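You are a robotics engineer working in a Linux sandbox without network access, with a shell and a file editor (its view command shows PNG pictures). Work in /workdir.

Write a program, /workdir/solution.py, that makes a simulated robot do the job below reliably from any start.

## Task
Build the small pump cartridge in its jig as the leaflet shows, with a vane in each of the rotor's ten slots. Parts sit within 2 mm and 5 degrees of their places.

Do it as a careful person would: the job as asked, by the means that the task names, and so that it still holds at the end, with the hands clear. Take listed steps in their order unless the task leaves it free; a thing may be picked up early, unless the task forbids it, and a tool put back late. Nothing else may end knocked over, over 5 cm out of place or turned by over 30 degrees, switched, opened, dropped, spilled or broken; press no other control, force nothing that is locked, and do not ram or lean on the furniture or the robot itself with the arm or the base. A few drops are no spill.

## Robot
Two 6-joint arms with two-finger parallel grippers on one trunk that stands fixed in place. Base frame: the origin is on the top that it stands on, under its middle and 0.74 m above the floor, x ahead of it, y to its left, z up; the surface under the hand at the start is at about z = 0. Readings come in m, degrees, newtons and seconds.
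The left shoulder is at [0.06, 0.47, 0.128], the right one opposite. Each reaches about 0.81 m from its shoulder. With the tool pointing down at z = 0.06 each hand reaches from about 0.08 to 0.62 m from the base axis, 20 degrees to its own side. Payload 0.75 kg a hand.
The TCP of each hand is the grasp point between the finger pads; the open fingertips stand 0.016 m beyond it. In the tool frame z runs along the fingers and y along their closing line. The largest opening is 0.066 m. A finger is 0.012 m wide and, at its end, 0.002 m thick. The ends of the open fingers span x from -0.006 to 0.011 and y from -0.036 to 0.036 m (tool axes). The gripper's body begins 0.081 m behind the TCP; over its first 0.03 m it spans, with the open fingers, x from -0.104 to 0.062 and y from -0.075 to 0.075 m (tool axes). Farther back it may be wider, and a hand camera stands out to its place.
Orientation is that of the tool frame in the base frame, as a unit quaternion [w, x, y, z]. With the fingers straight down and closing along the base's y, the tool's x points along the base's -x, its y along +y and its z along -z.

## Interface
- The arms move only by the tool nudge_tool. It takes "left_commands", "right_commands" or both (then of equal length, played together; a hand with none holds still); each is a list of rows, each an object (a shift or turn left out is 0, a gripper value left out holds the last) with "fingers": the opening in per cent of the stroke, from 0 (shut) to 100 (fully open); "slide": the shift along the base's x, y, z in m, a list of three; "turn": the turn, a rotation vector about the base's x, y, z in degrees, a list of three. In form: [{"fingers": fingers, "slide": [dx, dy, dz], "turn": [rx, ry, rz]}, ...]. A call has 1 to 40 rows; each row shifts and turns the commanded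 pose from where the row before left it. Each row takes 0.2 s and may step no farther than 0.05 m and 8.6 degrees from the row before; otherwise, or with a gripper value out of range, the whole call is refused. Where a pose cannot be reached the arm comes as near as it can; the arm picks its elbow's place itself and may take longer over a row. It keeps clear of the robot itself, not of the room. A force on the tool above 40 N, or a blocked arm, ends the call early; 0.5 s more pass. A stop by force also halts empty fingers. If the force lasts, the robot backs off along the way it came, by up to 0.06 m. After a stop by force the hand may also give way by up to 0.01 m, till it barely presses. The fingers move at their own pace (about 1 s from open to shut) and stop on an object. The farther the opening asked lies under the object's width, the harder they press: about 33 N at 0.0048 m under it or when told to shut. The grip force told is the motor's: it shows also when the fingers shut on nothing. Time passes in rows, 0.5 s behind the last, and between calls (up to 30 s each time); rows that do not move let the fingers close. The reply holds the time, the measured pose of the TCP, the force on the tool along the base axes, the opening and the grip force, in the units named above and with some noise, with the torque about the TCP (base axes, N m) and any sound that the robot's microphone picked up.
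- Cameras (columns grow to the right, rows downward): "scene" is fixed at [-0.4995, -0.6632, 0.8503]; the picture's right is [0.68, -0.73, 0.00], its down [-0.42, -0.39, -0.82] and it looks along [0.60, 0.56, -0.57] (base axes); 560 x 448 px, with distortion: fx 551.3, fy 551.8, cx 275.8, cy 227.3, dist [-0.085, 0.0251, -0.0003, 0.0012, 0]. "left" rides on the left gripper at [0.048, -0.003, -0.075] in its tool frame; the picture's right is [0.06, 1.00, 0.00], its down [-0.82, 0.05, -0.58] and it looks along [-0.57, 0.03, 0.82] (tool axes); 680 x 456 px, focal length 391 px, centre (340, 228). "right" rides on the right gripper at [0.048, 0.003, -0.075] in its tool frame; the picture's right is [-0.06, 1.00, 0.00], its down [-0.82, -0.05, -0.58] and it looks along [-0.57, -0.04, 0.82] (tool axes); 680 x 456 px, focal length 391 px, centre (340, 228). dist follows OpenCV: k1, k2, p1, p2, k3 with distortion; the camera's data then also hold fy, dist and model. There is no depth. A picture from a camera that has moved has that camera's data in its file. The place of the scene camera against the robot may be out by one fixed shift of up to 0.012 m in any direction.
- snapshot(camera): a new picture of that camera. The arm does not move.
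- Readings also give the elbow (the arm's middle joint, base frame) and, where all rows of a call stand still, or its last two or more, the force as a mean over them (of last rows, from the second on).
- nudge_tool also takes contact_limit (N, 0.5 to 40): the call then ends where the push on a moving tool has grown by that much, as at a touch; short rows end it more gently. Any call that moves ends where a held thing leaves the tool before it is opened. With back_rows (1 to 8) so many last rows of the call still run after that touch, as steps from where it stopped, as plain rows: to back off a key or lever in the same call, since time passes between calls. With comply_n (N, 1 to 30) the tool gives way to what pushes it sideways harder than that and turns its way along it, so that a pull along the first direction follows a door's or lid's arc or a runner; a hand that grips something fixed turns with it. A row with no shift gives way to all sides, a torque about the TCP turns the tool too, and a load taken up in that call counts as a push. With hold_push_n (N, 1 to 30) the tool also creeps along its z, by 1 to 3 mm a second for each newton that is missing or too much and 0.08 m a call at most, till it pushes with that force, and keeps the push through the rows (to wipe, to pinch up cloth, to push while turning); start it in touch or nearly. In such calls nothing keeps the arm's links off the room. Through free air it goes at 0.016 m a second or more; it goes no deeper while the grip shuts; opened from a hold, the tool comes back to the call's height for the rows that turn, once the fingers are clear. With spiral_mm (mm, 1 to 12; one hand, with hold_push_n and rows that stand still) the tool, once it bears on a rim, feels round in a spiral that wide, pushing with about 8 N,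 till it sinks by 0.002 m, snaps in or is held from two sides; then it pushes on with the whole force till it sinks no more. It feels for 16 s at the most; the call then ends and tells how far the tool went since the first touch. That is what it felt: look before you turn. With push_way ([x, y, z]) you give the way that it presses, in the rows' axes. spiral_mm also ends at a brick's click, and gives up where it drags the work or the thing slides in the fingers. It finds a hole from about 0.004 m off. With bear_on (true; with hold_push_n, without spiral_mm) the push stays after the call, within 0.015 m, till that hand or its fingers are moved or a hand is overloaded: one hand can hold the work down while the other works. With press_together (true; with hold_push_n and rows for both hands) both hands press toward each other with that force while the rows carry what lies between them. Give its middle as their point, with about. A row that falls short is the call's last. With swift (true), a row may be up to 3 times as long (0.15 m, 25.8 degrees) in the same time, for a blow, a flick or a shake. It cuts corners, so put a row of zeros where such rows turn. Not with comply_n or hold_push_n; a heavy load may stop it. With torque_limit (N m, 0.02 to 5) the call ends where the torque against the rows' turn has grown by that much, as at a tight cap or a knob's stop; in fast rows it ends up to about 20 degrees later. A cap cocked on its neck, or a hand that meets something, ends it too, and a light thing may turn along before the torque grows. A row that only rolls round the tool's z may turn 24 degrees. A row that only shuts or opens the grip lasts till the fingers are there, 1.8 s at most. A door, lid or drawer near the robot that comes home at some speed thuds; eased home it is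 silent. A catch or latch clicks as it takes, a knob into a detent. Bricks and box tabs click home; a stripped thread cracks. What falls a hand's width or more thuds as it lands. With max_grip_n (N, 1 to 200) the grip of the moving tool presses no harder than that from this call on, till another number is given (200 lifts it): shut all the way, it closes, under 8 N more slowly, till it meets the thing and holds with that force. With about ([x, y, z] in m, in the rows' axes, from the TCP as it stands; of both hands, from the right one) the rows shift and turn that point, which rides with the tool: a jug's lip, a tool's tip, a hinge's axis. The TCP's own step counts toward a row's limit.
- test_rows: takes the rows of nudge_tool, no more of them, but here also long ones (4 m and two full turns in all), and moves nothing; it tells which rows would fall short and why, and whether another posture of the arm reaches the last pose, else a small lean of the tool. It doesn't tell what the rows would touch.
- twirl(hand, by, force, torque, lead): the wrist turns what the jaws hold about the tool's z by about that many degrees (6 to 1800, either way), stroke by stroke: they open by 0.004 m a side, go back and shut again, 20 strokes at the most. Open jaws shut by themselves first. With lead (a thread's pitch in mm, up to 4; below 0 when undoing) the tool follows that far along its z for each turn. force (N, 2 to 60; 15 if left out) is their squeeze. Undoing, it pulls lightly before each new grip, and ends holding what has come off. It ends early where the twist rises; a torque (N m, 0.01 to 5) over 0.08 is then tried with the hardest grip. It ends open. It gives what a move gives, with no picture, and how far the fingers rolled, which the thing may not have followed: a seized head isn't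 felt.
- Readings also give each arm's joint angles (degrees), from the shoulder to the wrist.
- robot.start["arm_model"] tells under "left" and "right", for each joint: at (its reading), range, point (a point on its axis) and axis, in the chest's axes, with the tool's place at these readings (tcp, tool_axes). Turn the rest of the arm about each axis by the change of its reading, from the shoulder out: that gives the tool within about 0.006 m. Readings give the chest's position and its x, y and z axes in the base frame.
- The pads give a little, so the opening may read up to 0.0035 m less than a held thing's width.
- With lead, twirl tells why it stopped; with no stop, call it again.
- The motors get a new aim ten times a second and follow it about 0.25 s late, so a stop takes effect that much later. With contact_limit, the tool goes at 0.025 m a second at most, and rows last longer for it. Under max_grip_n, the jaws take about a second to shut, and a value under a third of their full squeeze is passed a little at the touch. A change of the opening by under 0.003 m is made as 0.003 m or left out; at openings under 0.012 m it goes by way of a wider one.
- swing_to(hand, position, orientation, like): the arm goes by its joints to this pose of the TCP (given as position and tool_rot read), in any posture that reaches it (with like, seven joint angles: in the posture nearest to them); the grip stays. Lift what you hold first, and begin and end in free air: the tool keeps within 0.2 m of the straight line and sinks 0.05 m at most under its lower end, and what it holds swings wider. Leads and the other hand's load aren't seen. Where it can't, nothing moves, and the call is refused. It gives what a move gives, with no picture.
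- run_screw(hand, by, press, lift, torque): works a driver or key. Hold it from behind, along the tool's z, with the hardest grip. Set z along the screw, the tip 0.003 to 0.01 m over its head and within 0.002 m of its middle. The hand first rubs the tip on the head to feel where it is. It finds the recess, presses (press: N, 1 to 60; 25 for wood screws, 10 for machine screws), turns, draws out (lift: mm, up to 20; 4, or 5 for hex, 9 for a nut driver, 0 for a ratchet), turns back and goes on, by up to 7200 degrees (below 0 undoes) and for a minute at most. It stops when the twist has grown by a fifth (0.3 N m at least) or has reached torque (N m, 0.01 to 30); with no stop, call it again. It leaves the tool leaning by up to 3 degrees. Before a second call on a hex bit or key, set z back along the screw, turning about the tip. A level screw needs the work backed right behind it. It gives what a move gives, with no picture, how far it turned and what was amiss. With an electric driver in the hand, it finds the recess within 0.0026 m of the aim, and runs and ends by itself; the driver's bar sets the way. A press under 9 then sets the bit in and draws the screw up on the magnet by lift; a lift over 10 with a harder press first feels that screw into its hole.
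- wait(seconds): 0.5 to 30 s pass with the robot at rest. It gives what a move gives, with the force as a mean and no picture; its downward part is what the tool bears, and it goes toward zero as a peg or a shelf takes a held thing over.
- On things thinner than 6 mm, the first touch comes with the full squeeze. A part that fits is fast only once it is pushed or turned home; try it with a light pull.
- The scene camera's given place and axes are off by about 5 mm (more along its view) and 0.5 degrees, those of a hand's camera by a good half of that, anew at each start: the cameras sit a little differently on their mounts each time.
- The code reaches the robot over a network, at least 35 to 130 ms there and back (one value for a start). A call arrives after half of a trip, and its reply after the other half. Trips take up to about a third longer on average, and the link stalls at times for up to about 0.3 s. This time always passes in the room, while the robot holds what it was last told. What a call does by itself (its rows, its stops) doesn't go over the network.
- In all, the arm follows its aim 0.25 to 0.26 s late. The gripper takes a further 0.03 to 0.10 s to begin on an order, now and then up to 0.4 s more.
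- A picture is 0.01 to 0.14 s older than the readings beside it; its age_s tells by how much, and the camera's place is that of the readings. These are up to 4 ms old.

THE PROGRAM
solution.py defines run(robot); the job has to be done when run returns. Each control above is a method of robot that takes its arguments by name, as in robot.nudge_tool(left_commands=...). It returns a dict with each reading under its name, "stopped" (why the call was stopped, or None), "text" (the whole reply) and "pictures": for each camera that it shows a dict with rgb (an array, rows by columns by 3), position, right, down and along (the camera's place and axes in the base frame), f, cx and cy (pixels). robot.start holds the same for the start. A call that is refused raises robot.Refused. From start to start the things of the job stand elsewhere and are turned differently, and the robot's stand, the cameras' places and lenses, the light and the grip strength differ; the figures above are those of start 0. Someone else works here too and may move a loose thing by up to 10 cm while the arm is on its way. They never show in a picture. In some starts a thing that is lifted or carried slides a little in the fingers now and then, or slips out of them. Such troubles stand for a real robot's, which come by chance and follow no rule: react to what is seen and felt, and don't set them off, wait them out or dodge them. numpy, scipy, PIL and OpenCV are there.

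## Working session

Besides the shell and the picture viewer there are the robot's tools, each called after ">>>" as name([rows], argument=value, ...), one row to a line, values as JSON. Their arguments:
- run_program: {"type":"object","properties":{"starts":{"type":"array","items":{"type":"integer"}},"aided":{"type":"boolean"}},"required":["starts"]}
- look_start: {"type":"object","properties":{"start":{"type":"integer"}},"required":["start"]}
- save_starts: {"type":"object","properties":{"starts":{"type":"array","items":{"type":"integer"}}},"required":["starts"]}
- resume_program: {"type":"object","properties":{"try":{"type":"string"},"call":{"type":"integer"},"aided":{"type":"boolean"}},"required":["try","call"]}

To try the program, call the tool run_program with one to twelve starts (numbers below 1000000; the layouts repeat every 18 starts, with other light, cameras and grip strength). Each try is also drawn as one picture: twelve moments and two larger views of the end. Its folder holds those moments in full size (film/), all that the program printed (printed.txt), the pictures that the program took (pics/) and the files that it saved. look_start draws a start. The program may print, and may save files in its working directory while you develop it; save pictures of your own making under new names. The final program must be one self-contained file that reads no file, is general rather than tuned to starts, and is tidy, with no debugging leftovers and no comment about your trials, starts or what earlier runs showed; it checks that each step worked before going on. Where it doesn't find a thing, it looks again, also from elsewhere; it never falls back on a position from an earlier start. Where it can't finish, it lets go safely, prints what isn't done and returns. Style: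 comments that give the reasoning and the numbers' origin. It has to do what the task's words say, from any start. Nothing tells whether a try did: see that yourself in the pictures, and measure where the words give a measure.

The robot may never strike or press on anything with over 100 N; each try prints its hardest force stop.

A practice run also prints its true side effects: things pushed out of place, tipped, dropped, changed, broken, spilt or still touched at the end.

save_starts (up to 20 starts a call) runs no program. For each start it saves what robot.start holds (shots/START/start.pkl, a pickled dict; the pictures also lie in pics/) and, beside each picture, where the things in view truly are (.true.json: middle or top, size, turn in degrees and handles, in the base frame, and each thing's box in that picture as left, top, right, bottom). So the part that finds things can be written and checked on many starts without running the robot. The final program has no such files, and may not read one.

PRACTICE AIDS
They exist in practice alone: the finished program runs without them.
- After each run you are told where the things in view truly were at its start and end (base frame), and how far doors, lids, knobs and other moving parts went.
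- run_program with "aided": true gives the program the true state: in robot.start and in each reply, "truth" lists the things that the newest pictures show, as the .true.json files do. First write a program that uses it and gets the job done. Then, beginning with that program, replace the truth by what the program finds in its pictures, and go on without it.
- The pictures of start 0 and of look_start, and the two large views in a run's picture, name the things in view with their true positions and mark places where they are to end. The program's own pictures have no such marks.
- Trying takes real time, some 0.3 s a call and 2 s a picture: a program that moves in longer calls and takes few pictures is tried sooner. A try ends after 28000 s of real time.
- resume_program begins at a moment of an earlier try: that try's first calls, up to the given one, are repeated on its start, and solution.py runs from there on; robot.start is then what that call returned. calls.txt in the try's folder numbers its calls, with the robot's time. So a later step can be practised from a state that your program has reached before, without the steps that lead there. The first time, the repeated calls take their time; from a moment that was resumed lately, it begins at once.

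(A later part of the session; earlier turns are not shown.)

```bash
cd /workdir && cat src/c_vision.py
```

```text
# ---------------------------------------------------------------- finding things in a picture

Sighting = namedtuple("Sighting", "pose score seen")   # score: how well the edges agree, 0 to 1


def best_of(shape, sightings):
    """One that is mostly hidden counts for less."""
    return max(sightings, key=lambda s: s.score * min(1.0, s.seen / (0.4 * len(shape.edges))),
               default=Sighting(None, 0.0, 0))


def has_room(shape, T, others):
    """Whether a thing could lie so, rather than in the bench or in other bodies."""
    core = apply(T, shape.edges[:, :3] * [0.97, 0.97, 0.6] + UP * 0.2 * shape.faces[-1])
    return core[:, 2].min() > -5 and all(other.solid(apply(inv(place), core)).mean() < 0.2 for other, place in others)


class View:
    """A picture from a hand's camera, with the pose of that camera."""

    def __init__(self, picture, tool, mount, opening):
        self.rgb = picture["rgb"].astype(np.float32)
        self.smooth = cv2.GaussianBlur(self.rgb, (0, 0), 0.7)
        self.focal = picture["f"]
        self.middle = np.array([picture["cx"], picture["cy"]]) - 0.5
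        self.size = np.array(self.rgb.shape[1::-1])
        self.tool, self.mount = tool, mount
        self.free = np.ones(self.rgb.shape[:2], np.uint8)
        if opening is not None:
            self.mask_fingers(opening)

    @property
    def camera(self):
        return self.tool @ self.mount

    def foreseen(self, tool):
        """The same view from another pose of the tool, to tell what would be seen from there."""
        view = copy.copy(self)
        view.tool = tool
        return view

    def mask_fingers(self, opening):
        """Each finger hides a wedge, and its carriage all that lies beside and below that."""
        for side in (-1, 1):
            corners = finger_corners(opening, side)
            outline = self.project(apply(self.tool, corners))
            root = outline[-2] + 1.9 * (outline[-1] - outline[-2])
            outward = 900 * unit(self.project(apply(self.tool, corners[-1] + [0, side, 0])) - outline[-1])
            polygon = np.vstack([outline[1] + 3 * (outline[0] - outline[1]), outline[1:-1], root,
                                 root + outward, root + outward + [0, 900]])
            cv2.fillPoly(self.free, [np.round(polygon).astype(np.int32)], 0)
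        self.free = cv2.erode(self.free, np.ones((5, 5), np.uint8))

    def project(self, points):
        local = apply(inv(self.camera), points)
        return local[..., :2] / np.maximum(local[..., 2:], 1.0) * self.focal + self.middle

    def shows(self, pixels, border=3):
        inside = ((pixels > border) & (pixels < self.size - 1 - border)).all(-1)
        column, row = np.moveaxis(np.clip(pixels, 0, self.size - 1).astype(int), -1, 0)
        return inside & (self.free[row, column] > 0)

    def colours(self, pixels, picture=None):
        pixels = pixels.astype(np.float32)
        return cv2.remap(self.smooth if picture is None else picture, pixels[..., 0], pixels[..., 1],
                         cv2.INTER_CUBIC, borderMode=cv2.BORDER_REPLICATE)

    def unhidden(self, points, bodies):
        """Which points have a clear line to the camera past the bodies (shape, pose)."""
        ways = unit(self.camera[:3, 3] - points)
        clear = self.shows(self.project(points))
        for shape, T in bodies:
            first = np.maximum(((apply(T, UP * 20) - points) * ways).sum(1) - 55, 0)
            rays = points[:, None] + (first[:, None] + np.r_[1.2, 2, 3, 4.5, 6:110:2])[..., None] * ways[:, None]
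            clear[clear] = ~shape.solid(apply(inv(T), rays[clear])).any(1)
        return clear

    def outline(self, shape, T, others=()):
        """The edge samples that should be seen: their points in the thing's frame, their
        pixels, the direction to their left in the picture and their dark side."""
        edges = [shape.edges]
        eye = apply(inv(T), self.camera[:3, 3])
        for x, y, radius, low, high in shape.posts:
            way = eye[:2] - (x, y)
            spread = np.degrees(np.arccos(min(1.0, radius / norm(way))))
            for angle in bearing(way) + np.array([-spread, spread]):
                foot = polar(radius, angle) + (x, y, 0)
                edges.append(line(foot + UP * low, foot + UP * high, spacing=3))
        edges = np.vstack(edges)
        edges = edges[self.unhidden(apply(T, edges[:, :3]), [(shape, T), *others])]
        pixels = self.project(apply(T, edges[:, :3]))
        along = unit(self.project(apply(T, edges[:, :3] + 0.1 * edges[:, 3:6])) - pixels)
        return edges[:, :3], pixels, along[:, ::-1] * [1, -1], edges[:, 6]

    def nearest_edges(self, pixels, normals, dark, reach):
        """Offset and contrast of the best edge within reach pixels across each sample."""
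        across = np.arange(-reach - 1, reach + 1.01, 0.5)
        spots = pixels[:, None] + across[:, None] * normals[:, None]
        colours = self.colours(spots)
        slope = colours[:, 2:] - colours[:, :-2]
        contrast = np.linalg.norm(slope, axis=2) * (slope.sum(2) * dark[:, None] <= 0)
        before, here, after = contrast[:, :-2], contrast[:, 1:-1], contrast[:, 2:]
        across = across[2:-2]
        peaks = (here >= before) & (here >= after) & self.shows(spots[:, 2:-2], 1)
        merit = np.sqrt(here) * peaks * np.exp(-0.5 * (across / (0.8 * reach)) ** 2)
        best = np.arange(len(pixels)), merit.argmax(1)
        bend = np.minimum(before[best] - 2 * here[best] + after[best], -1e-6)
        offset = across[best[1]] + 0.5 * np.clip(0.5 * (before[best] - after[best]) / bend, -0.5, 0.5)
        return offset, here[best] * (merit[best] > 0)

    def agreement(self, pixels, normals, dark):
        """The share of samples that lie on an edge of their own direction, less those across one."""
        offset, contrast = self.nearest_edges(pixels, normals, dark, 2.5)
        spots = pixels + offset[:, None] * normals
        along = normals[:, ::-1] * [1, -1]
        sides = self.colours(spots[:, None] + 0.5 * np.stack([along, -along], 1))
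        lengthwise = ((sides[:, 0] - sides[:, 1]) ** 2).sum(1)
        straight = (contrast ** 2 - lengthwise) / (contrast ** 2 + lengthwise + 25)
        return float(np.mean(straight * np.exp(-0.5 * offset ** 2)))

    def fit(self, shape, guess, slack, others=(), reaches=(6, 4, 3, 2, 2), start=None):
        """Pulls a thing's outline onto the picture's edges. slack holds how far the pose may
        lie from the guess: along and about the guess's own x, y and z."""
        T = guess if start is None else start
        stiffness = 1.0 / np.square(slack)
        for reach in reaches:
            points, pixels, normals, dark = self.outline(shape, T, others)
            if len(points) < 12:
                return Sighting(T, 0.0, 0)
            offset, contrast = self.nearest_edges(pixels, normals, dark, reach)
            found = pixels + offset[:, None] * normals
            trust = np.clip((contrast - 4) / 20, 0, 1)

            def misses(twist):
                return ((self.project(apply(guess @ nudged(np.eye(4), twist), points)) - found) * normals).sum(1)
            twist = twist_to(np.eye(4), inv(guess) @ T)
            miss = misses(twist)
            slopes = np.column_stack([(misses(twist + step) - miss) / 0.01 for step in 0.01 * np.eye(6)])
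            change = np.zeros(6)
            for scale in (reach / 2, reach / 4, reach / 5):
                weighted = slopes.T * (trust / (1 + ((miss + slopes @ change) / scale) ** 2))
                change = -np.linalg.solve(weighted @ slopes + np.diag(stiffness), weighted @ miss + stiffness * twist)
            T = guess @ nudged(np.eye(4), twist + change)
        points, pixels, normals, dark = self.outline(shape, T, others)
        if len(points) < 12:
            return Sighting(T, 0.0, 0)
        return Sighting(T, self.agreement(pixels, normals, dark), len(points))

    def edge_directions(self, frame, z, grid):
        """The picture as seen from straight above on one plane, reduced to the direction of
        its edges: a complex number of twice that angle, so that either polarity counts."""
        x, y = np.meshgrid(grid, grid)
        pixels = self.project(apply(frame, np.dstack([x, y, np.full(x.shape, z)])))
        distance = norm(apply(frame, UP * z) - self.camera[:3, 3])
        blurred = cv2.GaussianBlur(self.rgb, (0, 0), max(0.6, 0.45 * (grid[1] - grid[0]) * self.focal / distance))
        plan = self.colours(pixels, blurred)
        slope = (cv2.Sobel(plan, -1, 1, 0) + 1j * cv2.Sobel(plan, -1, 0, 1)) / 8
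        shown = cv2.erode(self.shows(pixels).astype(np.uint8), np.ones((3, 3), np.uint8))
        return (slope ** 2).sum(2) / ((abs(slope) ** 2).sum(2) + 40) * shown

    def search(self, shape, frame, radius, yaws, count=1, cell=1.2):
        """The likeliest poses, each with its merit, of a thing that stands on the frame's plane
        within radius of its origin, by correlating edge directions."""
        half = int((radius + np.hypot(*shape.edges[:, :2].T).max()) / cell) + 2
        size = cv2.getOptimalDFTSize(2 * half)
        grid = (np.arange(size) - half) * cell
        spectra = [np.fft.fft2(self.edge_directions(frame, z, grid)) for z in shape.faces]
        scores = []
        for yaw in yaws:
            total = 0
            for z, spectrum in zip(shape.faces, spectra):
                edges = moved(shape.edges[shape.edges[:, 2] == z], level((0, 0, 0), yaw))
                kernel = np.zeros((size, size), np.complex64)
                column, row = np.round(edges[:, :2].T / cell).astype(int)
                np.add.at(kernel, (row, column), -(edges[:, 3] + 1j * edges[:, 4]) ** 2)
                total = total + spectrum * np.fft.fft2(kernel).conj()
            scores.append(np.fft.ifft2(total).real)
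        best, best_yaw = np.max(scores, 0), np.argmax(scores, 0)
        best[np.hypot(*np.meshgrid(grid, grid)) > radius] = 0
        poses = []
        for _ in range(count):
            row, column = np.unravel_index(best.argmax(), best.shape)
            poses.append((best[row, column], frame @ level((grid[column], grid[row], 0), yaws[best_yaw[row, column]])))
            best[np.hypot(*np.meshgrid(grid - grid[column], grid - grid[row])) < 12] = 0
        return poses

    def find(self, shape, frame, radius, slack, yaw_range=180, others=(), count=1, cell=1.2):
        """Search, then fit; the best sighting."""
        reach = min(yaw_range, shape.period / 2)
        yaws = np.linspace(-reach, reach, 2 * int(reach / 3.5) + 1)
        return best_of(shape, [self.fit(shape, guess, slack, others)
                               for _, guess in self.search(shape, frame, radius, yaws, count, cell)])

    def find_askew(self, shape, centre, radius, heights, others):
        """Finds a round part that may lie on something or lean on it. Its circles alone
        pick the likely heights and tilts; only for those is its turn searched."""
        circles = shape._replace(edges=repeated([shape.edges], np.arange(12) * shape.period / 12))
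        tilts = [polar(tilt, 360 * i / count) for tilt, count in ((0, 1), (9, 6), (18, 10), (28, 14), (40, 16))
                 for i in range(count)]
        guesses = [guess for height in heights for tilt in tilts
                   for guess in self.search(circles, pose((*centre[:2], height), rot(tilt)), radius, [0], 2, 2.0)]
        picked = []
        for _, guess in sorted(guesses, key=lambda pair: -pair[0]):
            if len(picked) < 20 and has_room(shape, guess, others):
                picked += [guess] * (sum(norm((guess - T)[:3, 3]) < 20 for T in picked) < 5)
        sightings = [self.find(shape, T, 4, [10, 10, 15, 10, 10, 10], others=others) for T in picked]
        return best_of(shape, [s for s in sightings if has_room(shape, s.pose, others)])
```

```bash
cd /workdir && cat src/d_arm.py
```

```text
# ---------------------------------------------------------------- the arms

JOINTS = [0, 1, 3, 4, 5, 6]       # of the seven readings, the third belongs to no joint
STROKE = 66.0
TRAVEL_HEIGHT = 150.0             # of the TCP: whatever hangs from it then clears the pins by 25 mm
# Friction: a moving joint trails its command by this much, and rests while the command is nearer.
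PLAY = np.array([0.18, 0.63, 0.45, 0.22, 0.28, 0.32])
BASE_LIMIT = 77.5                 # turned a degree less than this, an arm meets the robot's body
# The gripper's rail, bracket and camera in the tool frame, as the other hand's camera shows them.
GRIPPER_BODY = np.array([[x, y, -81] for x in (-22, 22) for y in range(-75, 76, 25)]
                        + [[x, y, -102] for x in (-104, -75, -45) for y in (-40, 0, 40)]
                        + [[x, y, z] for x, z in ((44, -68), (64, -80)) for y in (-15, 15)])


def gripper_hull(opening):
    """Points on the outside of the gripper and its fingers, in the tool frame."""
    fingers = [[x, side * (opening / 2 + y), z] for side in (-1, 1)
               for x, y, z in ((-2, 2, 15), (9, 2, 15), (-12, 15, -15), (14, 15, -15), (-20, 35, -45), (22, 35, -45))]
    return np.vstack([GRIPPER_BODY, fingers])


class Chain:
    """An arm's kinematics."""

    def __init__(self, model, chest):
        self.home = np.array(model["at"])[JOINTS]
        self.limits = np.array(model["range"])[JOINTS]
        self.limits[0, 1] = BASE_LIMIT
        self.limits[2, 0] += 33   # this bend in the elbow keeps 15 mm of reach in hand for the command's lead
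        self.points = np.array(model["point"])[JOINTS] * 1000 + chest
        self.axes = unit(np.array(model["axis"])[JOINTS])
        self.tool = pose(np.array(model["tcp"]) * 1000 + chest,
                         Rotation.from_matrix(np.array(model["tool_axes"]).T).as_matrix())
        self.shoulder = self.points[1]

    def forward(self, angles):
        """The tool's pose and its Jacobian."""
        T, points, axes = np.eye(4), [], []
        for point, axis, change in zip(self.points, self.axes, angles - self.home):
            points.append(apply(T, point))
            axes.append(T[:3, :3] @ axis)
            turn = rot(axis * change)
            T = T @ pose(point - turn @ point, turn)
        T = T @ self.tool
        return T, np.vstack([np.radians(np.cross(axes, T[:3, 3] - np.array(points))).T, np.transpose(axes)])

    def solve(self, goal):
        """Joint angles for a pose in the elbow-up posture, or None if it is out of reach."""
        angles = self.home.copy()
        swing = bearing(goal[:3, 3] - self.shoulder) - bearing(self.tool[:3, 3] - self.shoulder)
        angles[0] += wrap(swing) * self.axes[0, 2]
        T, jacobian = self.forward(angles)
        angles[5] += wrap(yaw_of(goal @ inv(T))) * np.sign(jacobian[5, 5])
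        for _ in range(16):
            T, jacobian = self.forward(angles)
            miss = twist_to(T, goal)
            if norm(miss) < 0.01:
                return np.r_[angles[:5], wrap(angles[5])]
            change = np.linalg.solve(jacobian.T @ jacobian + 1e-3 * np.eye(6), jacobian.T @ miss)
            angles += change * min(1.0, 25 / abs(change).max())
        return None

    def margin(self, angles):
        """Degrees to the nearest joint limit."""
        return min((angles - self.limits[:, 0]).min(), (self.limits[:, 1] - angles).min())


class Arm:
    """One arm with its camera. self.pose is the TCP's reading, corrected by the joint offsets
    found so far. Every move is sent as the difference between a goal and that pose, so sag and
    friction make the arm stop short rather than overshoot."""

    def __init__(self, robot, side):
        self.robot, self.side = robot, side
        self.sign = 1 if side == "left" else -1
        self.chain = Chain(robot.start["arm_model"][side], np.array(robot.start["chest position"]) * 1000)
        self.offsets, self.mount_known = np.zeros(6), False
        self.jig = None           # where this arm, once calibrated, sees the jig; the two differ by up to 25 mm
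        self.holding = 0.0        # the opening, while something is held
        self.lead = np.zeros(6)   # how far each joint's command is ahead of it, apart from the sag
        self.shunned = []         # poses that it failed to get to
        along = unit(np.array([-0.5738, 0.0345 * self.sign, 0.8183]))
        down = unit(np.cross(along, [0.06 * self.sign, 0.9982, 0]))
        self.mount = pose([47.6, -2.9 * self.sign, -75.7], np.array([np.cross(down, along), down, along]).T)
        self.note(robot.start)
        self.calibrate_mount(robot.start["pictures"][side])

    def note(self, reply):
        w, x, y, z = reply[f"{self.side}_tool_rot"]
        self.reading = pose(np.array(reply[f"{self.side}_position"]) * 1000,
                            Rotation.from_quat([x, y, z, w]).as_matrix())
        self.angles = np.array(reply[f"{self.side}_joint angles"])[JOINTS]
        self.opening = reply[f"{self.side}_gripper_width"] * 1000
        self.force = np.array(reply[f"{self.side}_force"])
        self.halted = reply["stopped"]
        self.stopped = self.halted or next((reply[key] for key in reply if "out of reach" in key), None)
        self.reply = reply  #D

    def corrected(self, reading, angles, offsets):
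        return reading @ inv(self.chain.forward(angles)[0]) @ self.chain.forward(angles + offsets)[0]

    @property
    def pose(self):
        return self.corrected(self.reading, self.angles, self.offsets)

    # ------------------------------------------------------------ moving

    def in_joints(self, twists):
        return np.linalg.solve(self.chain.forward(self.angles)[1], np.transpose(twists)).T

    def play(self, twists, opening=None, rest=1):
        """Sends one row for each twist, then some that stand still while the arm catches up."""
        rows = [{"slide": (twist[:3] / 1000).tolist(), "turn": twist[3:].tolist()} for twist in twists]
        rows += [{} for _ in range(rest)]
        if opening is not None:
            rows[0]["fingers"] = float(np.clip(100 * opening / STROKE, 0, 100))
            self.holding = 0.0
        before = self.reading
        for first in range(0, len(rows), 40):
            try:
                self.note(self.robot.nudge_tool(**{f"{self.side}_commands": rows[first:first + 40]}))
            except self.robot.Refused as refusal:
                raise Trouble(f"a move was refused: {refusal}") from refusal
            if self.stopped:
                break
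        self.track_lead(self.in_joints(np.reshape(twists, (-1, 6))), self.in_joints(twist_to(before, self.reading)))
        if self.opening < 0.6 * self.holding:
            self.holding = 0.0
            raise Slip("it slipped out of the fingers")
        if self.halted:
            raise Halt(self.halted)

    def track_lead(self, steps, went):
        """Over a short move the readings tell the lead; over a long one the sag changes too much."""
        if self.stopped:
            self.lead = np.zeros(6)
        elif abs(steps).sum(0).max() < 3:
            lead = np.clip(self.lead + steps.sum(0) - went, -1.2 * PLAY, 1.2 * PLAY)
            self.lead = np.where(abs(went) > 0.25, (lead + PLAY * np.sign(went)) / 2, lead)
        else:
            for step in steps:
                self.lead = np.clip(self.lead + step, -PLAY, PLAY)

    def slack(self, twist):
        """The row that takes up the play of those joints that the twist is going to move."""
        wanted = self.in_joints(twist)
        way = np.sign(wanted)
        missing = way * np.maximum(PLAY - way * self.lead, 0) * np.minimum(abs(wanted) / 0.12, 1)
        return self.chain.forward(self.angles)[1] @ missing

    def creep(self, twist, step=3.0):
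        """A short, straight move, slow enough for the arm not to swing on at its end."""
        count = int(max(norm(twist[:3]) / step, norm(twist[3:]) / 3)) + 1
        self.play([self.slack(twist)] + [twist / count] * count)

    def lift(self, height):
        self.creep(np.r_[UP * max(height, 0), 0, 0, 0], step=6)

    def come_down(self, goal, tolerance, tries=6):
        """Steps down to a pose, correcting sideways on the way. Turning back up would cost the
        shoulder's whole play and shake the rest, so the pose may end a little low."""
        for _ in range(tries):
            miss = twist_to(self.pose, goal)
            if norm(miss[:2]) < tolerance and miss[2] > -1.5 and norm(miss[3:]) < 1:
                break
            miss[2] = min(0.0, miss[2] if miss[2] > -4 else 0.75 * miss[2])
            self.creep(miss)

    def go(self, *goals, speed=35.0, opening=None):
        """Legs through the goals, eased in and out. A short leg is straight. A long one swings as
        the joints do, which keeps them inside their ranges, but its height changes evenly."""
        path, angles = [self.reading], self.angles
        for goal in goals:
            end = self.chain.solve(goal)
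            if end is None:
                raise Trouble(f"the {self.side} arm cannot reach {np.round(goal[:3, 3])}")
            end = end - self.offsets
            here, there = path[-1], self.chain.forward(end)[0]
            rounding = twist_to(self.chain.forward(angles)[0], here)
            way = twist_to(here, there)
            count = int(1.5 * max(norm(way[:3]) / speed, max(norm(way[3:]), *abs(end - angles)[3:]) / 7)) + 1
            for t in np.arange(1, count + 1) / count:
                t = t * t * (3 - 2 * t)
                T = nudged(self.chain.forward(angles + t * (end - angles))[0], rounding * (1 - t))
                even = slice(0 if norm(way[:2]) < 40 else 2, 3)
                T[even, 3] = here[even, 3] + t * way[even]
                path.append(T)
            angles = end
        twists = []
        for a, b in zip(path, path[1:]):
            twist = twist_to(a, b)
            parts = int(max(norm(twist[:3]) / 49, norm(twist[3:]) / 8.4)) + 1
            twists += [twist / parts] * parts
        self.play(twists, opening)

    def travel(self, goal, opening=None):
        """Up, across above everything on the bench, and down to the goal. At the edge of its
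        reach the arm may break off a row; it then goes on from there."""
        for _ in range(4):
            here = self.pose
            corners = [at_height(T, TRAVEL_HEIGHT) for T in (here, goal) if T[2, 3] < TRAVEL_HEIGHT - 12]
            if norm((goal - here)[:2, 3]) < 25 and norm(rotvec(goal @ inv(here))) < 20:
                corners = []
            try:
                self.go(*[T for T in corners if self.chain.solve(T) is not None], goal, opening=opening)
            except Halt:
                self.lift(TRAVEL_HEIGHT - self.pose[2, 3])
                continue
            if not self.stopped or norm((goal - self.pose)[:3, 3]) < 20:
                return
        self.shunned.append(goal)
        raise Trouble(f"the {self.side} arm does not get there")

    def grip(self, opening):
        """Moves the fingers alone and waits until they stand still."""
        self.play([], opening, rest=2)
        for _ in range(4):
            before = self.opening
            self.play([], rest=1)
            if abs(self.opening - before) < 0.3:
                break

    def take_hold(self, width):
        """Shuts the fingers on something of about that width."""
        self.grip(0.0)
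        if abs(self.opening - width) > min(3.0, 0.6 * width):
            raise Trouble(f"the fingers shut to {self.opening:.1f} mm instead of {width:.1f} mm")
        self.holding = self.opening

    def let_go(self, lift):
        """Opens just enough to come free, as other things may stand close by, and draws back."""
        self.grip(max(14.0, self.opening + 11))
        self.lift(lift)

    # ------------------------------------------------------------ choosing poses

    def strain(self, goal, heavy=False):
        """How awkward a pose is for the joints; infinite if it is out of reach. With the elbow bent
        by under 50 degrees and a heavy part in the hand, friction alone reads as the 40 N that end a move."""
        angles = self.chain.solve(goal)
        margin = 0 if angles is None else self.chain.margin(angles - self.offsets)
        if margin < 2.5:
            return np.inf
        failures = sum(norm(twist_to(T, goal) * [1, 1, 0.3, 1, 1, 1]) < 30 for T in self.shunned)
        return (2 * max(0, 8 - margin) + 0.02 * abs(angles - self.angles).sum()
                + 0.12 * heavy * max(0, 70 - angles[2]) ** 2 + 80 * failures)

    def aimed_at(self, point, distance, yaw, lean):
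        """The tool pose that shows a point in the free part of the picture, above the fingertips."""
        axes = pointing_down(yaw, lean)
        ray = self.mount[:3, :3] @ unit(np.array([0, -0.2, 1]))
        return pose(point - axes @ (self.mount[:3, 3] + distance * ray), axes)

    # ------------------------------------------------------------ seeing

    def look(self):
        self.play([])   # a picture may be older than the readings, so stand still first
        picture = self.robot.snapshot(camera=self.side)["pictures"][self.side]
        if not self.mount_known and self.opening > STROKE - 1:
            self.calibrate_mount(picture)
        return View(picture, self.pose, self.mount, self.opening)

    def calibrate_mount(self, picture):
        """The camera sits some 2 mm differently each time; the open fingers' outline tells how."""
        view = View(picture, np.eye(4), self.mount, None)
        fingers = view.fit(finger_shape(self.opening), np.eye(4), [3, 3, 3, 0.25, 0.25, 0.25],
                           reaches=(30, 20, 12, 8, 5, 3, 2, 2))
        if fingers.score > 0.8:
            self.mount, self.mount_known = inv(fingers.pose) @ self.mount, True

    def calibrate_joints(self, records):
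        """Finds the joint offsets under which all sightings of one thing agree and show it level
        on the bench. A record is a reading, its joint angles and the thing in the tool frame.
        Returns the thing's pose."""
        def misses(x):
            landmark = level(x[6:9], x[9])
            errors = [twist_to(landmark, self.corrected(reading, angles, x[:6]) @ thing) / [0.4, 0.4, 0.4, 0.3, 0.3, 0.2]
                      for reading, angles, thing in records]
            return np.r_[np.ravel(errors), x[:6] / [1, 1, 1, 2, 2, 2], x[8] / 4]
        first = records[0][0] @ records[0][2]
        x = least_squares(misses, np.r_[self.offsets, first[:3, 3], yaw_of(first)], loss="soft_l1").x
        self.offsets = x[:6]
        return level(x[6:9], x[9])
```

```bash
cd /workdir && cat src/e_bench.py
```

```text
# ---------------------------------------------------------------- keeping track of the bench

ROUGH = [20, 20, 10, 4, 4, 10]      # slack of a fit before the arm is calibrated
LEVEL = [20, 20, 5, 0.7, 0.7, 10]   # and after, for a thing that stands on the bench
WIDE = (16, 12, 8, 6, 4, 3, 2, 2)   # reaches of a fit that may start 4 mm off
GOOD = 0.55                         # true fits score 0.5 to 0.9; wrong ones that a wide search turns up, 0.5 at most
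FAIR = 0.42                         # where a thing is expected and missing, the fit scores under 0.3
# Spots to look at, likely ones first; a picture from 330 mm shows about 130 mm round each.
SURVEY = {"left": [(260, 120), (260, 300), (110, 160), (390, 150), (390, 320), (110, 340), (260, 470), (400, 470)],
          "right": [(240, -100), (380, -50), (130, -150), (140, 0), (260, -250), (390, -250), (110, -320)]}
# What the gripper has to keep clear of: half sizes of a box, the radius of a rim round it, its top.
BULK = {"jig": (0, 0, 46, PIN_TOP), "rotor": (0, 0, 31, BODY), "ring": (0, 0, 46, BODY),
        "cover": (0, 0, 46, BOSS_TOP), "block": (24, 62, 0, 38), "mast": (0, 0, 40, 500),
        "left base": (0, 0, 60, 180), "right base": (0, 0, 60, 180)}


class Bench:
    """Knows where things were last seen, and finds them again."""

    def __init__(self, robot):
        self.arms = [Arm(robot, "left"), Arm(robot, "right")]
        self.places = {f"{arm.side} base": at_height(pose(arm.chain.shoulder), 0) for arm in self.arms}
        self.places["mast"] = np.eye(4)
        self.active = None

    def park(self, arm):
        arm.play([])
        arm.travel(pose([250, 390 * arm.sign, 240], pointing_down(0)))

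    def use(self, arm):
        """Sends the other arm out of the way."""
        if self.active is not arm:
            self.park(next(other for other in self.arms if other is not arm))
            self.active = arm
            if arm.jig is not None:
                self.places["jig"] = arm.jig
            arm.play([])

    def cost(self, arm, goal, opening=STROKE, ignoring=()):
        """How awkward a pose is: for the joints, and by how near the gripper comes to things.
        The leaflet leans back at the far side of the bench, so reaching there costs too."""
        hull = apply(goal, gripper_hull(opening))
        total = arm.strain(goal) + 0.5 * max(0, (hull[:, 0] - 0.5 * hull[:, 2]).max() - 370)
        total += 4 * max(0, 15 - apply(goal, GRIPPER_BODY)[:, 2].min())
        for name, place in self.places.items():
            if name not in ignoring:
                *half, rim, top = BULK[name]
                local = apply(inv(place), hull)
                beside = np.linalg.norm(np.maximum(abs(local[:, :2]) - half, 0), axis=1) - rim
                total += 4 * max(0, 15 - np.maximum(beside, local[:, 2] - top).min())
        return total

    def look_at(self, arm, point, distance, earlier=()):
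        """A view of a point from a convenient pose, as unlike the earlier views as may be; or None."""
        options = []
        for lean in (10, -10, -28):
            for yaw in range(0, 360, 30):
                T = arm.aimed_at(point, distance, yaw, lean)
                apart = [norm(twist_to(T, view.tool) * [1, 1, 1, 0.5, 0.5, 0.5]) for view in earlier]
                cost = self.cost(arm, T)
                if cost < 70:
                    options.append((cost + 0.2 * abs(lean - 10) - 0.3 * min(apart + [120]), T))
        if not options:
            return None
        self.use(arm)
        try:
            arm.travel(min(options, key=lambda option: option[0])[1], opening=STROKE)
        except Trouble:
            return None
        return arm.look()

    def views_of(self, arm, point, distances):
        """Views of a point, one after another as they are asked for, each from elsewhere."""
        views = []
        for distance in distances:
            view = self.look_at(arm, point, distance, views)
            if view is not None:
                views.append(view)
                yield view

    def spot(self, view, shape, near, radius, slack, cell):
        """Notes a thing's place if the view shows most of it, standing within radius of a point.
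        Ring, cover and plate share their outline and holes, so it must also fit better than those."""
        sighting = view.find(shape, level((*near[:2], 0), 0), radius, slack, count=4, cell=cell)
        if sighting.score < GOOD or sighting.seen < 0.45 * len(shape.edges):
            return False
        if shape is RING or shape is COVER:
            for twin in (JIG, COVER if shape is RING else RING):
                if view.find(twin, at_height(upright(sighting.pose), 0), 50, slack, cell=cell).score > sighting.score:
                    return False
        self.places[shape.name] = sighting.pose if slack is LEVEL else upright(sighting.pose)
        return True

    def survey(self, shapes):
        """Looks over the bench, spot by spot, until all the shapes are found; then once more, from
        nearer and from other sides."""
        missing, earlier = list(shapes), []
        arms = sorted(self.arms, key=lambda arm: arm is not (self.active or self.arms[0]))
        for distance in (330, 270):
            for arm in arms:
                for x, y in SURVEY[arm.side]:
                    view = self.look_at(arm, np.array([x, y, 20.0]), distance, earlier if distance < 300 else ())
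                    if view is not None:
                        earlier.append(view)
                        missing = [shape for shape in missing if not self.spot(view, shape, (x, y), 220, ROUGH, 2.0)]
                    if not missing:
                        return
        raise Trouble("cannot find the " + ", ".join(shape.name for shape in missing))

    def locate(self, arm, shape, others=()):
        """Looks for a thing round its last place, as it may have been moved, or have fallen onto
        the others; then everywhere."""
        last = self.places[shape.name][:3, 3] * [1, 1, 0]
        for view in self.views_of(arm, last + UP * shape.faces[-1], (220, 300, 260)):
            if self.spot(view, shape, last, 130, LEVEL, 1.5):
                return
            if others:
                sighting = view.find_askew(shape, last, 110, range(0, 85, 14), others)
                print('askew', None if sighting.pose is None else P(sighting.pose), sighting.score, sighting.seen)  #D
                if sighting.score > GOOD:
                    self.places[shape.name] = sighting.pose
                    return
        self.survey([shape])

    def calibrate(self, arm, shape):
        """Looks at the jig from several sides to find the arm's joint offsets."""
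        records = []
        for view in self.views_of(arm, apply(self.places["jig"], UP * shape.faces[-1]), (230, 200, 190, 200, 160)):
            sighting = view.find(shape, self.places["jig"], 60, ROUGH, yaw_range=12, count=2, cell=1.5)
            if sighting.score > GOOD:
                records.append((arm.reading, arm.angles, inv(view.tool) @ sighting.pose))
                self.places["jig"] = arm.calibrate_joints(records)
        if len(records) < 3:
            raise Trouble(f"the {arm.side} camera does not show the jig well")
        arm.jig = self.places["jig"]
```

```bash
cd /workdir && cat src/f_parts.py
```

```text
# ---------------------------------------------------------------- putting one thing into another

PUSH = 7.0      # how far the command goes below a rim; the arm presses with about 1 N for each mm
ENTERED = 3.5   # sunk this far below the rim, a thing is in: heights are seen to about 1 mm
IN_HAND = [2, 2, 2, 3, 3, 3]
# The pins' chamfers catch a hole from 1.2 mm off, so spots 1.5 mm apart leave no gap.
SPOTS = [np.zeros(2)] + [polar(1.5, angle)[:2] for angle in range(0, 360, 60)]


def grasp_at(point, depth, yaw, lean):
    """The tool pose that has the pads reach depth below a point on a thing's top."""
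    axes = pointing_down(yaw, lean)
    return pose(point - UP * depth / 2 - axes @ (FINGERTIP - UP * depth / 2), axes)


def reach_for(arm, goal, back, tolerance):
    """Brings the open fingers down on both sides of a thing, from the shift back."""
    arm.come_down(pose(back) @ goal, 0.9)
    arm.come_down(goal, tolerance, tries=4)
    print('at grasp', twist_to(goal, arm.pose))  #D
    if arm.pose[2, 3] > goal[2, 3] + 3:
        arm.shunned.append(goal)
        raise Trouble("the fingers do not get down beside it")


def see_held(view, shape, held):
    """A held thing's pose in the tool frame. It can only have slid along the pads or turned between them."""
    slides = [(0, 0)] + [(down, turn) for down in (0, 4, 8) for turn in (0, 8, -8, 16, -16) if down or turn]
    best = Sighting(None, 0.0, 0)
    for down, turn in slides:
        slid = raised(view.tool @ pose(axes=rot([0, turn, 0])) @ held, -down)
        best = max(best, view.fit(shape, slid, IN_HAND, reaches=WIDE), key=lambda s: s.score)
        if best.score > GOOD:
            break
    if best.score < FAIR:
        raise Trouble("it does not sit in the fingers as it should")
    print('held', twist_to(np.eye(4), inv(view.tool @ held) @ best.pose))  #D
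    return inv(view.tool) @ best.pose


def touch_down(arm, goal):
    """Lines up just above the pose at which a held thing meets its hole, and pushes lightly past it."""
    arm.come_down(raised(goal, 3), 0.6)
    print('  entry', twist_to(goal, arm.pose))  #D
    arm.creep(twist_to(arm.pose, raised(goal, -PUSH)), step=1.5)


def feel_in(arm, rim, held):
    """Lowers a held part to the pose rim, where it meets the pins or the shaft. Each move scatters
    by about 0.6 mm, so where it stays on them it is slid round under a light push. Returns whether
    it went in."""
    touch_down(arm, rim @ inv(held))
    command = -PUSH
    for spot in np.repeat(SPOTS, 3, axis=0):
        miss = apply(rim, (*spot, 0)) - (arm.pose @ held)[:3, 3]
        print('  feel', spot, twist_to(np.eye(4), inv(rim) @ arm.pose @ held), arm.force)  #D
        if miss[2] > ENTERED:
            return True
        if norm(miss[:2]) > 0.35:
            way = np.r_[miss[:2] * min(1.0, 1.5 / norm(miss[:2])), 0, 0, 0, 0]
            way += arm.slack(way)
            way[2] = min(0.0, -miss[2] - PUSH - command)
            command += way[2]
            count = int(norm(way[:3]) / 0.6) + 1
            arm.play([way / count] * count)
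    return (arm.pose @ held)[2, 3] < rim[2, 3] - ENTERED


def sink(arm, height, push=2 * PUSH, command=np.inf):
    """Lets the tool down to a height, or until it bears on something with about push newtons, and
    returns how far it stays above. A slight rocking keeps a close fit from wedging."""
    command = min(command, arm.pose[2, 3])
    for attempt in range(8):
        left = arm.pose[2, 3] - height
        print('  sink', round(left, 1), round(command - height, 1), PT(arm.pose), arm.force)  #D
        way = min(left, push, command - arm.pose[2, 3] + push)
        if left < 1 or way < 1:
            break
        count = int(way / 1.5) + 1
        rocking = [np.r_[0, 0, 0, polar(0.6 * (attempt > 1), 90 * row)] for row in range(4 * (count // 4))]
        rocking += [np.zeros(6)] * (count % 4)
        arm.play([np.r_[-UP * way / count, 0, 0, 0] + rock for rock in rocking])
        command -= way
    return arm.pose[2, 3] - height


# ---------------------------------------------------------------- rotor, ring and cover

# built: how it looks in its place; top, width: of what is gripped; depth: how far the fingertips
# reach below that top; opening: of the fingers before; seat: the height of its underside when built
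# in; entry: the height at which it first meets the jig; release: how far above its seat it is let
# go (the finger in the ring's bore cannot pass the rotor; the others are pressed down lightly)
Part = namedtuple("Part", "shape built top width depth opening seat entry release")
PARTS = {"rotor": Part(ROTOR, ROTOR, BODY, 62.0, 18.0, STROKE, PLATE_TOP, SHAFT_TOP - 2, -3.0),
         "ring": Part(RING, FILLED_RING, BODY, 12.9, 13.0, 30.0, PLATE_TOP, PIN_TOP, 15.0),
         "cover": Part(COVER, COVER, BOSS_TOP, 36.6, 11.0, 52.0, STACK_TOP, PIN_TOP, -3.0)}
Plan = namedtuple("Plan", "cost arm grasp turn")


def grasps_for(part):
    """Ways to hold a part, in its own frame. Rotor and boss are held across; the ring is too wide
    for that and is held by its wall. The tool may lean about the line along which it closes."""
    for lean in (0, 10, -10, 18, -18, 25, -25, 32, -32):
        for yaw in range(0, 360, 15):
            if part.shape is not RING:
                yield grasp_at(UP * part.top, part.depth, yaw, lean), 0.5 * abs(lean)
                continue
            for side in (-90, 90):
                way = polar(1, yaw + side)
                wall = (RING_RADIUS + 1 / norm(way[:2] / RING_BORE)) / 2
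                yield grasp_at(UP * part.top + way * wall, part.depth, yaw, lean), 0.5 * abs(lean) + 6 * abs(way[0])


class Builder(Bench):
    """Puts the large parts on the plate."""

    def __init__(self, robot):
        super().__init__(robot)
        self.built = {}     # name: the part's shape and its pose on the plate

    def stack(self, without=()):
        """The plate with what is built on it."""
        return combined([(PLATE, np.eye(4))] + [body for name, body in self.built.items() if name not in without])

    def ready(self, arm):
        self.use(arm)
        if arm.jig is None:
            self.calibrate(arm, self.stack() if self.built else JIG)

    def see_jig(self, view, others=(), loaded=False):
        """Renews the jig's place from a view, if that shows it well. The rotor may have turned, so
        it is left out as soon as the ring gives enough edges. Past a large part too little of the
        jig shows to tell its distance, so its height and tilt are then taken as known."""
        shape, jig = self.stack(["rotor"] if "ring" in self.built else []), upright(self.active.jig)
        slack = [3, 3, 0.15, 0.15, 0.15, 0.7] if loaded else [5, 5, 4, 0.7, 0.7, 1.5]
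        if len(view.outline(shape, jig, others)[0]) < 60:
            return False
        sighting = view.fit(shape, jig, slack, others, WIDE)
        if sighting.score < GOOD:
            sighting = max(sighting, view.find(shape, jig, 20, slack, 7, others, count=3), key=lambda s: s.score)
        if sighting.score < FAIR or sighting.seen < 50:
            return False
        self.places["jig"] = sighting.pose
        if not loaded:
            self.active.jig = sighting.pose
        return True

    def plan(self, part):
        """The best arm, grasp and turn for taking a part from its place to the jig."""
        place, jig, name = self.places[part.shape.name], self.places["jig"], part.shape.name
        best = Plan(np.inf, None, None, None)
        for arm in self.arms:
            if norm(place[:2, 3] - arm.chain.shoulder[:2]) > 700:
                continue
            for grasp, cost in grasps_for(part):
                cost += (arm is not self.active) * 5
                if cost < best.cost:
                    cost += self.cost(arm, place @ grasp, part.opening, [name])
                if cost < best.cost:
                    cost += arm.strain(at_height(place @ grasp, TRAVEL_HEIGHT), heavy=True)
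                for turn in np.arange(90 if part.shape is ROTOR else 0, 450, part.shape.period):
                    if cost >= best.cost:
                        break
                    goal = jig @ level(UP * part.seat, turn) @ grasp
                    if part.shape is ROTOR and abs((inv(jig) @ goal)[0, 1]) > 0.6:
                        continue    # the fingers would come down on the pins
                    total = (cost + self.cost(arm, goal, part.opening, [name, "jig"])
                             + arm.strain(at_height(goal, TRAVEL_HEIGHT), heavy=True))
                    if total < best.cost:
                        best = Plan(total, arm, grasp, turn)
        return best

    def take(self, part):
        """Finds a part and grips it. Returns the plan and the part's pose in the tool frame."""
        shape = part.shape
        arm = self.plan(part).arm or self.active
        self.ready(arm)
        self.locate(arm, shape, [(self.stack(), self.places["jig"])])
        plan = self.plan(part)
        arm = plan.arm
        if arm is None:
            raise Trouble("no arm reaches both it and the jig")
        self.ready(arm)
        print('PLAN', shape.name, plan.cost, arm.side, plan.turn, 'lean', 180 - tilt_of(plan.grasp))  #D
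        arm.travel(raised(self.places[shape.name] @ plan.grasp, part.depth + 35), opening=part.opening)
        sighting = arm.look().find(shape, self.places[shape.name], 15, ROUGH, 5, [(self.stack(), self.places["jig"])])
        if sighting.score < GOOD:
            raise Trouble("it is no longer where it was")
        reach_for(arm, sighting.pose @ plan.grasp, sighting.pose[:3, 2] * (part.depth + 5), 1.5)
        arm.take_hold(part.width)
        return plan, inv(arm.pose) @ sighting.pose

    def put(self, part, plan, held):
        """Carries the held part to the jig and lowers it to its seat."""
        arm, shape = plan.arm, part.shape

        def seat(height):
            return self.places["jig"] @ level(UP * height, plan.turn)

        def blindness(T):
            """The part hides the jig from right above it, so the jig is first seen from beside."""
            seen = view.foreseen(T).outline(self.stack(), self.places["jig"], [(shape, T @ held)])[0]
            return (self.cost(arm, T, ignoring=[shape.name]) + arm.strain(T, heavy=True) - min(len(seen), 200) / 2
                    + 0.5 * norm(((T @ held) - seat(0))[:2, 3]))

        def look():
            nonlocal held
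            view = arm.look()
            held = see_held(view, shape, held)
            return self.see_jig(view, [(shape, view.tool @ held)], loaded=True)
        view = arm.look()
        asides = sorted((nudged(seat(PIN_TOP + 25) @ inv(held), np.r_[polar(far, angle), 0, 0, 0])
                         for far in (45, 70, 100) for angle in range(0, 360, 30)), key=blindness)
        arm.lift(45)
        for aside in asides[:5]:
            try:
                arm.travel(aside)
                seen = look()
                arm.go(seat(PIN_TOP + 22) @ inv(held), speed=15)
                arm.come_down(seat(part.entry + 10) @ inv(held), 1.5, tries=2)
                if (look() or seen) and feel_in(arm, seat(part.entry), held):
                    if sink(arm, (seat(part.seat + part.release) @ inv(held))[2, 3]) < 5:
                        return
            except Halt:
                arm.play([])
            arm.lift(PIN_TOP + 20 - (arm.pose @ held)[2, 3])
        raise Trouble("it does not go in")

    def press(self, arm, point, height):
        """Pushes down with the shut fingertips from above a point until they are at a height."""
        goal = min((grasp_at(point, 0, yaw, lean) for lean in (0, -20) for yaw in range(0, 360, 30)),
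                   key=lambda T: self.cost(arm, T, 0, ["jig"]))
        arm.travel(raised(goal, 25), opening=0.0)
        arm.come_down(raised(goal, 4), 1.0)
        sink(arm, goal[2, 3] + height - point[2])
        arm.lift(45)

    def sits(self, part):
        """Looks whether a part sits in its place. One that hangs on the way there is pressed down."""
        arm, name, presses = self.active, part.shape.name, 0
        self.ready(arm)
        for view in self.views_of(arm, apply(arm.jig, UP * STACK_TOP), (170, 190, 170, 210)):
            jig = upright(arm.jig)
            sighting = best_of(part.built, [
                view.find(part.built, jig @ pose(UP * height), 8, [3, 3, 5, 2, 2, 10],
                          18 if part.shape is ROTOR else 7, [(self.stack(), jig)])
                for height in np.arange(part.seat, part.entry + 1, 7)])
            if sighting.score < FAIR:
                continue
            found = inv(jig) @ sighting.pose
            print('SEATED', name, P(found), sighting.score)  #D
            if found[2, 3] < part.seat + 3 and tilt_of(found) < 4:
                self.built[name] = part.built, level(UP * part.seat, yaw_of(found) if part.shape is ROTOR else 0)
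                self.see_jig(view)
                return True
            if presses == 2 or found[2, 3] > part.entry - 4:
                break
            radius = {"rotor": 16, "ring": 40, "cover": 14}[name]
            point = max(apply(sighting.pose, [[0, y, part.top] for y in (-radius, radius)]), key=lambda p: p[2])
            self.press(arm, point, jig[2, 3] + part.seat + part.top - 3)
            presses += 1
        return False

    def put_back(self, arm, source):
        """Sets a held thing down where it was taken, or failing that where the hand is."""
        try:
            arm.travel(raised(source, 25))
        finally:
            while arm.pose[2, 3] > source[2, 3] + 30 and sink(arm, arm.pose[2, 3] - 25) < 10:
                pass
            sink(arm, source[2, 3])

    def attempt(self, part):
        """One go at bringing a part to the jig. Its place is noted wherever it leaves the hand."""
        plan, held = self.take(part)
        source = plan.arm.pose
        try:
            self.put(part, plan, held)
        except Trouble:
            if plan.arm.holding:
                plan.arm.shunned.append(source)
                self.put_back(plan.arm, source)
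            raise
        finally:
            self.places[part.shape.name] = at_height(upright(plan.arm.pose @ held), 0)

    def build_in(self, name):
        for _ in range(8):
            try:
                self.attempt(PARTS[name])
            except Trouble as trouble:
                print(f"The {name}: {trouble}.")
            self.active.let_go(45)
            if norm((self.places[name] - self.places["jig"])[:2, 3]) < 30 and self.sits(PARTS[name]):
                del self.places[name]
                return
        raise Trouble(f"the {name} could not be built in")
```

```bash
cd /workdir && cat src/g_vanes.py
```

```text
# ---------------------------------------------------------------- the vanes
# Every vane goes in at the same side of the ring, where the cam leaves the most room and the
# slot lies in the arm's own plane, so that the shoulder's and elbow's errors run along the slot.
# The vane then serves as a handle to turn the next slot there.

VANE_GRIP = 8.0                    # how far the pads reach down a vane
VANE_OPENING = 16.0
SLOT_AIM, SLOT_HOME = 27.8, 25.6   # radii of a vane's middle: halfway in its room, and at the slot's foot
SLOTS = np.arange(10) * SLOT_PITCH
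# Its camera sees a held vane edge on, and so cannot tell whether it has turned between the pads.
# Where it does not go in, its end is taken to lie off by these amounts in turn; a slot has 4 mm to spare.
GUESSES = (0, 0, -2.5, 2.5, 0, -5.5, 5.5, -2.5, 2.5, -8.5, 8.5)
LEANS = (-22, -15, -28, -34, -41, -47, -8, 0)   # leaning back, the camera sees under the fingers and the arm reaches farther
FAR = 300.0                        # a cost from which on a vane counts as out of reach
Station = namedtuple("Station", "arm bearing way")


def vane_grasp(lean):
    return grasp_at(UP * BODY, VANE_GRIP, 0, lean)


def in_slot(frame, slot, radius, height):
    """A vane's pose at a slot's bearing. Its x points inward, so the camera stays outside."""
    return frame @ level(polar(radius, slot, height), slot + 180)


def slide_in(arm, goal, depth):
    """Lowers a held vane by depth past the pose at which it meets an opening. The push is too light
    to turn it between the pads, so it has gone in if the hand gets down."""
    touch_down(arm, goal)
    return sink(arm, goal[2, 3] - depth, PUSH, goal[2, 3] - PUSH) < 4


def slot_is_filled(view, rotor, slot):
    """An empty slot has under 0.7 of the brightness of the rotor's top beside it, a vane's end
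    over 1.0. None if the view does not show the slot."""
    inside = apply(rotor, [polar(radius, slot, BODY) for radius in np.arange(25, 29.1, 0.5)])
    beside = apply(rotor, [polar(radius, slot + off, BODY) for radius in (24, 26, 28) for off in (-14, 14)])
    if not view.unhidden(np.vstack([inside, beside]), [(PLATE, rotor @ pose(-UP * PLATE_TOP))]).all():
        return None
    inside, beside = (np.median(view.colours(view.project(points)[None]).mean(2)) for points in (inside, beside))
    print('   slot', slot, round(inside), round(beside))  #D
    return inside > 0.8 * beside


class Assembler(Builder):
    """Also fills the rotor's slots."""

    def __init__(self, robot):
        super().__init__(robot)
        self.stock = list(range(len(POCKETS)))
        self.empty = list(SLOTS)    # bearings of the empty slots, on the rotor

    @property
    def rotor(self):
        return self.places["jig"] @ self.built["rotor"][1]

    def see_rotor(self, view, others=()):
        """Renews the jig's place, the rotor's turn on the shaft and its place within its bore's play."""
        if not self.see_jig(view, others):
            return False
        jig = self.places["jig"]
        sighting = view.find(ROTOR, jig @ level(UP * PLATE_TOP, yaw_of(self.built["rotor"][1])), 2,
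                             [0.5, 0.5, 0.5, 0.4, 0.4, 10], others=[(self.stack(["rotor"]), jig), *others])
        if sighting.score > FAIR:
            self.built["rotor"] = ROTOR, inv(jig) @ sighting.pose
        return sighting.score > FAIR

    def count_slots(self, arm):
        """Looks from above which of the ten slots are empty."""
        votes = {slot: [] for slot in SLOTS}
        for view in self.views_of(arm, apply(self.places["jig"], UP * STACK_TOP), (150, 160, 170, 180)):
            if self.see_rotor(view):
                for slot in SLOTS:
                    votes[slot] += [vote for vote in [slot_is_filled(view, self.rotor, slot)] if vote is not None]
            if all(abs(2 * sum(vote) - len(vote)) >= 2 for vote in votes.values()):
                break
        if not all(votes.values()):
            raise Trouble("the rotor's slots cannot be made out")
        self.empty = [slot for slot in SLOTS if np.mean(votes[slot]) <= 0.5]

    # ------------------------------------------------------------ planning

    def in_pocket(self, number, side=0):
        return self.places["block"] @ level(POCKETS[number], side)

    def pocket_cost(self, arm, number, lean):
        """How awkward it is to take a vane, and the side from which it is best done."""
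        goals = {side: self.in_pocket(number, side) @ vane_grasp(lean) for side in (0, 180)}
        return min((self.cost(arm, goal, VANE_OPENING, ["block"]) + arm.strain(raised(goal, 50)), side)
                   for side, goal in goals.items())

    def slot_cost(self, arm, slot, turn, lean):
        jig = self.places["jig"]
        entry = in_slot(jig, slot, SLOT_AIM, STACK_TOP + 20) @ vane_grasp(lean)
        end = in_slot(jig, slot + turn, SLOT_HOME, STACK_TOP - 10) @ vane_grasp(lean)
        cost = sum(self.cost(arm, T, VANE_OPENING, ["jig"]) for T in (entry, end))
        if cost == np.inf or abs(arm.chain.solve(entry) - arm.chain.solve(end)).max() > 180:
            return np.inf
        askew = wrap(yaw_of(jig) + slot - bearing(arm.chain.shoulder - jig[:3, 3]), 180)
        return cost + 0.3 * abs(askew) + 0.3 * abs(wrap(slot - 90, 180)) + 0.3 * abs(lean - LEANS[0])

    def choose_station(self):
        """The arm, the bearing and the way of turning that suit the remaining vanes best."""
        options = []
        for arm in self.arms:
            pockets = np.array([[self.pocket_cost(arm, number, lean)[0] for lean in LEANS] for number in self.stock])
            if np.isfinite(pockets).any():
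                for slot in [side + off for side in (-90, 90) for off in range(-30, 31, 10)]:
                    for way in (-1, 1):
                        slots = [self.slot_cost(arm, slot, way * SLOT_PITCH, lean) for lean in LEANS]
                        options.append((np.minimum((pockets + slots).min(1), FAR).mean(), Station(arm, slot, way)))
        cost, station = min(options, key=lambda option: option[0], default=(FAR, None))
        if cost >= FAR:
            raise Trouble("no arm reaches both the vanes and the jig")
        print('STATION', cost, station.arm.side, station.bearing, station.way)  #D
        return station

    def next_slot(self, station):
        """The empty slot nearest to the station: its bearing on the rotor and in the jig."""
        turn = yaw_of(self.built["rotor"][1])
        return min(((slot, station.bearing + wrap(slot + turn - station.bearing)) for slot in self.empty),
                   key=lambda pair: abs(pair[1] - station.bearing))

    def choose_vane(self, station):
        """The cost, pocket, side and lean for the vane that is easiest to bring to the next slot."""
        arm, slot = station.arm, self.next_slot(station)[1]
        turn = station.bearing + station.way * SLOT_PITCH - slot
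        slots = {lean: self.slot_cost(arm, slot, turn, lean) for lean in LEANS}
        return min((cost + slots[lean], number, side, lean) for number in self.stock for lean in LEANS
                   for cost, side in [self.pocket_cost(arm, number, lean)])

    # ------------------------------------------------------------ one vane

    def see_block(self, view, others=()):
        others = [(VANE, self.in_pocket(number)) for number in self.stock] + list(others)
        sighting = view.find(BLOCK, upright(self.places["block"]), 15, LEVEL, 4, others)
        if sighting.score < GOOD:
            raise Trouble("the block is no longer where it was")
        self.places["block"] = sighting.pose

    def take_vane(self, arm, number, side, lean):
        """Grips the vane in a pocket and returns its pose in the tool frame."""
        print('VANE', number, 'side', side, 'lean', lean)  #D
        grasp = vane_grasp(lean)
        arm.travel(self.in_pocket(number, side) @ pose([-20, 0, 35]) @ grasp, opening=VANE_OPENING)
        view = arm.look()
        self.see_block(view)
        self.stock.remove(number)
        vane = view.fit(VANE, self.in_pocket(number, side), [1, 1, 0.3, 0.5, 0.5, 2], [(BLOCK, self.places["block"])])
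        if vane.score < FAIR:
            raise Trouble("its pocket is empty")
        reach_for(arm, vane.pose @ grasp, UP * (VANE_GRIP + 5), 0.8)
        arm.take_hold(VANE_THICKNESS)
        # The pads set the vane's plane; only its place and turn in that plane are as they were seen.
        offset = twist_to(np.eye(4), grasp @ inv(arm.pose) @ vane.pose)
        return inv(grasp) @ nudged(np.eye(4), offset * [1, 0, 1, 0, 1, 0])

    def put_vane(self, station, held):
        """Lowers the held vane into the next slot and turns the rotor on with it."""
        arm = station.arm
        arm.lift(35)
        for guess in GUESSES:
            slot, there = self.next_slot(station)
            hover = in_slot(self.places["jig"], there, SLOT_AIM, STACK_TOP + 10) @ inv(held)
            if norm(twist_to(arm.pose, hover)) > 20:
                arm.travel(raised(hover, 12))
            arm.come_down(hover, 2.0, tries=2)
            view = arm.look()
            vane = view.fit(VANE, view.tool @ held, [0.03, 0.4, 0.03, 0.7, 0.05, 0.5])
            print('held', guess, twist_to(np.eye(4), inv(view.tool @ held) @ vane.pose))  #D
            seen = inv(view.tool) @ vane.pose if vane.score > FAIR else held
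            if self.see_rotor(view, [(VANE, view.tool @ seen)]):
                slot, there = self.next_slot(station)
                print('slot', slot, round(there, 1))  #D
                seen = seen @ pose([guess, 0, 0])
                goal = in_slot(self.rotor, slot, SLOT_AIM, BODY) @ inv(seen)
                # The fingertips stop 5 mm above the rotor, and the vane slides the rest.
                depth = apply(goal, gripper_hull(0))[:, 2].min() - (goal @ seen)[2, 3] - 5
                if slide_in(arm, goal, depth):
                    self.turn_rotor(arm, seen, slot, depth, station.bearing + station.way * SLOT_PITCH - there)
                    return slot
            arm.lift(STACK_TOP + 14 - (arm.pose @ held)[2, 3])
        raise Trouble("it does not go in")

    def turn_rotor(self, arm, held, slot, depth, turn):
        """Leads the vane round, and inward to its slot's foot so that it stays off the cam."""
        poses = [in_slot(self.rotor, slot + t * turn, SLOT_AIM + t * (SLOT_HOME - SLOT_AIM), BODY - depth) @ inv(held)
                 for t in np.linspace(0, 1, 13)]
        twists = [twist_to(a, b) for a, b in zip(poses, poses[1:])]
        arm.play([arm.slack(twists[0])] + twists)
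        print('turned', twist_to(np.eye(4), inv(poses[-1] @ held) @ arm.pose @ held), arm.force)  #D
        # Friction keeps the arm about 2 mm short of its command.
        home = in_slot(self.rotor, slot + turn, SLOT_HOME - 2, BODY - depth)
        arm.creep(twist_to(arm.pose, home @ inv(held)) * [1, 1, 0, 0, 0, 1], step=1.5)
        print('turned', twist_to(np.eye(4), inv(poses[-1] @ held) @ arm.pose @ held), arm.force)  #D
        self.built["rotor"] = ROTOR, self.built["rotor"][1] @ level((0, 0, 0), turn)

    def fit_vane(self, station):
        arm = station.arm
        held = self.take_vane(arm, *self.choose_vane(station)[1:])
        slot = self.put_vane(station, held)
        arm.let_go(30)
        view = arm.look()
        if self.see_rotor(view) and slot_is_filled(view, self.rotor, slot):
            self.empty.remove(slot)
        else:
            self.count_slots(arm)

    def fit_vanes(self):
        station = self.choose_station()
        self.ready(station.arm)
        self.count_slots(station.arm)
        self.locate(station.arm, BLOCK)
        for _ in range(30):
            if not self.empty or not self.stock:
                break
            try:
                if self.choose_vane(station)[0] >= FAR:
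                    station = self.choose_station()
                self.ready(station.arm)
                self.fit_vane(station)
            except Trouble as trouble:
                print(f"A vane: {trouble}.")
                where = self.active.pose[:3, 3]
                self.active.let_go(40)
                for view in self.views_of(self.active, where * [1, 1, 0], (250, 250)):
                    pass
                self.count_slots(station.arm)
                self.locate(station.arm, BLOCK)
        self.count_slots(station.arm)
        print('EMPTY', self.empty)  #D
```

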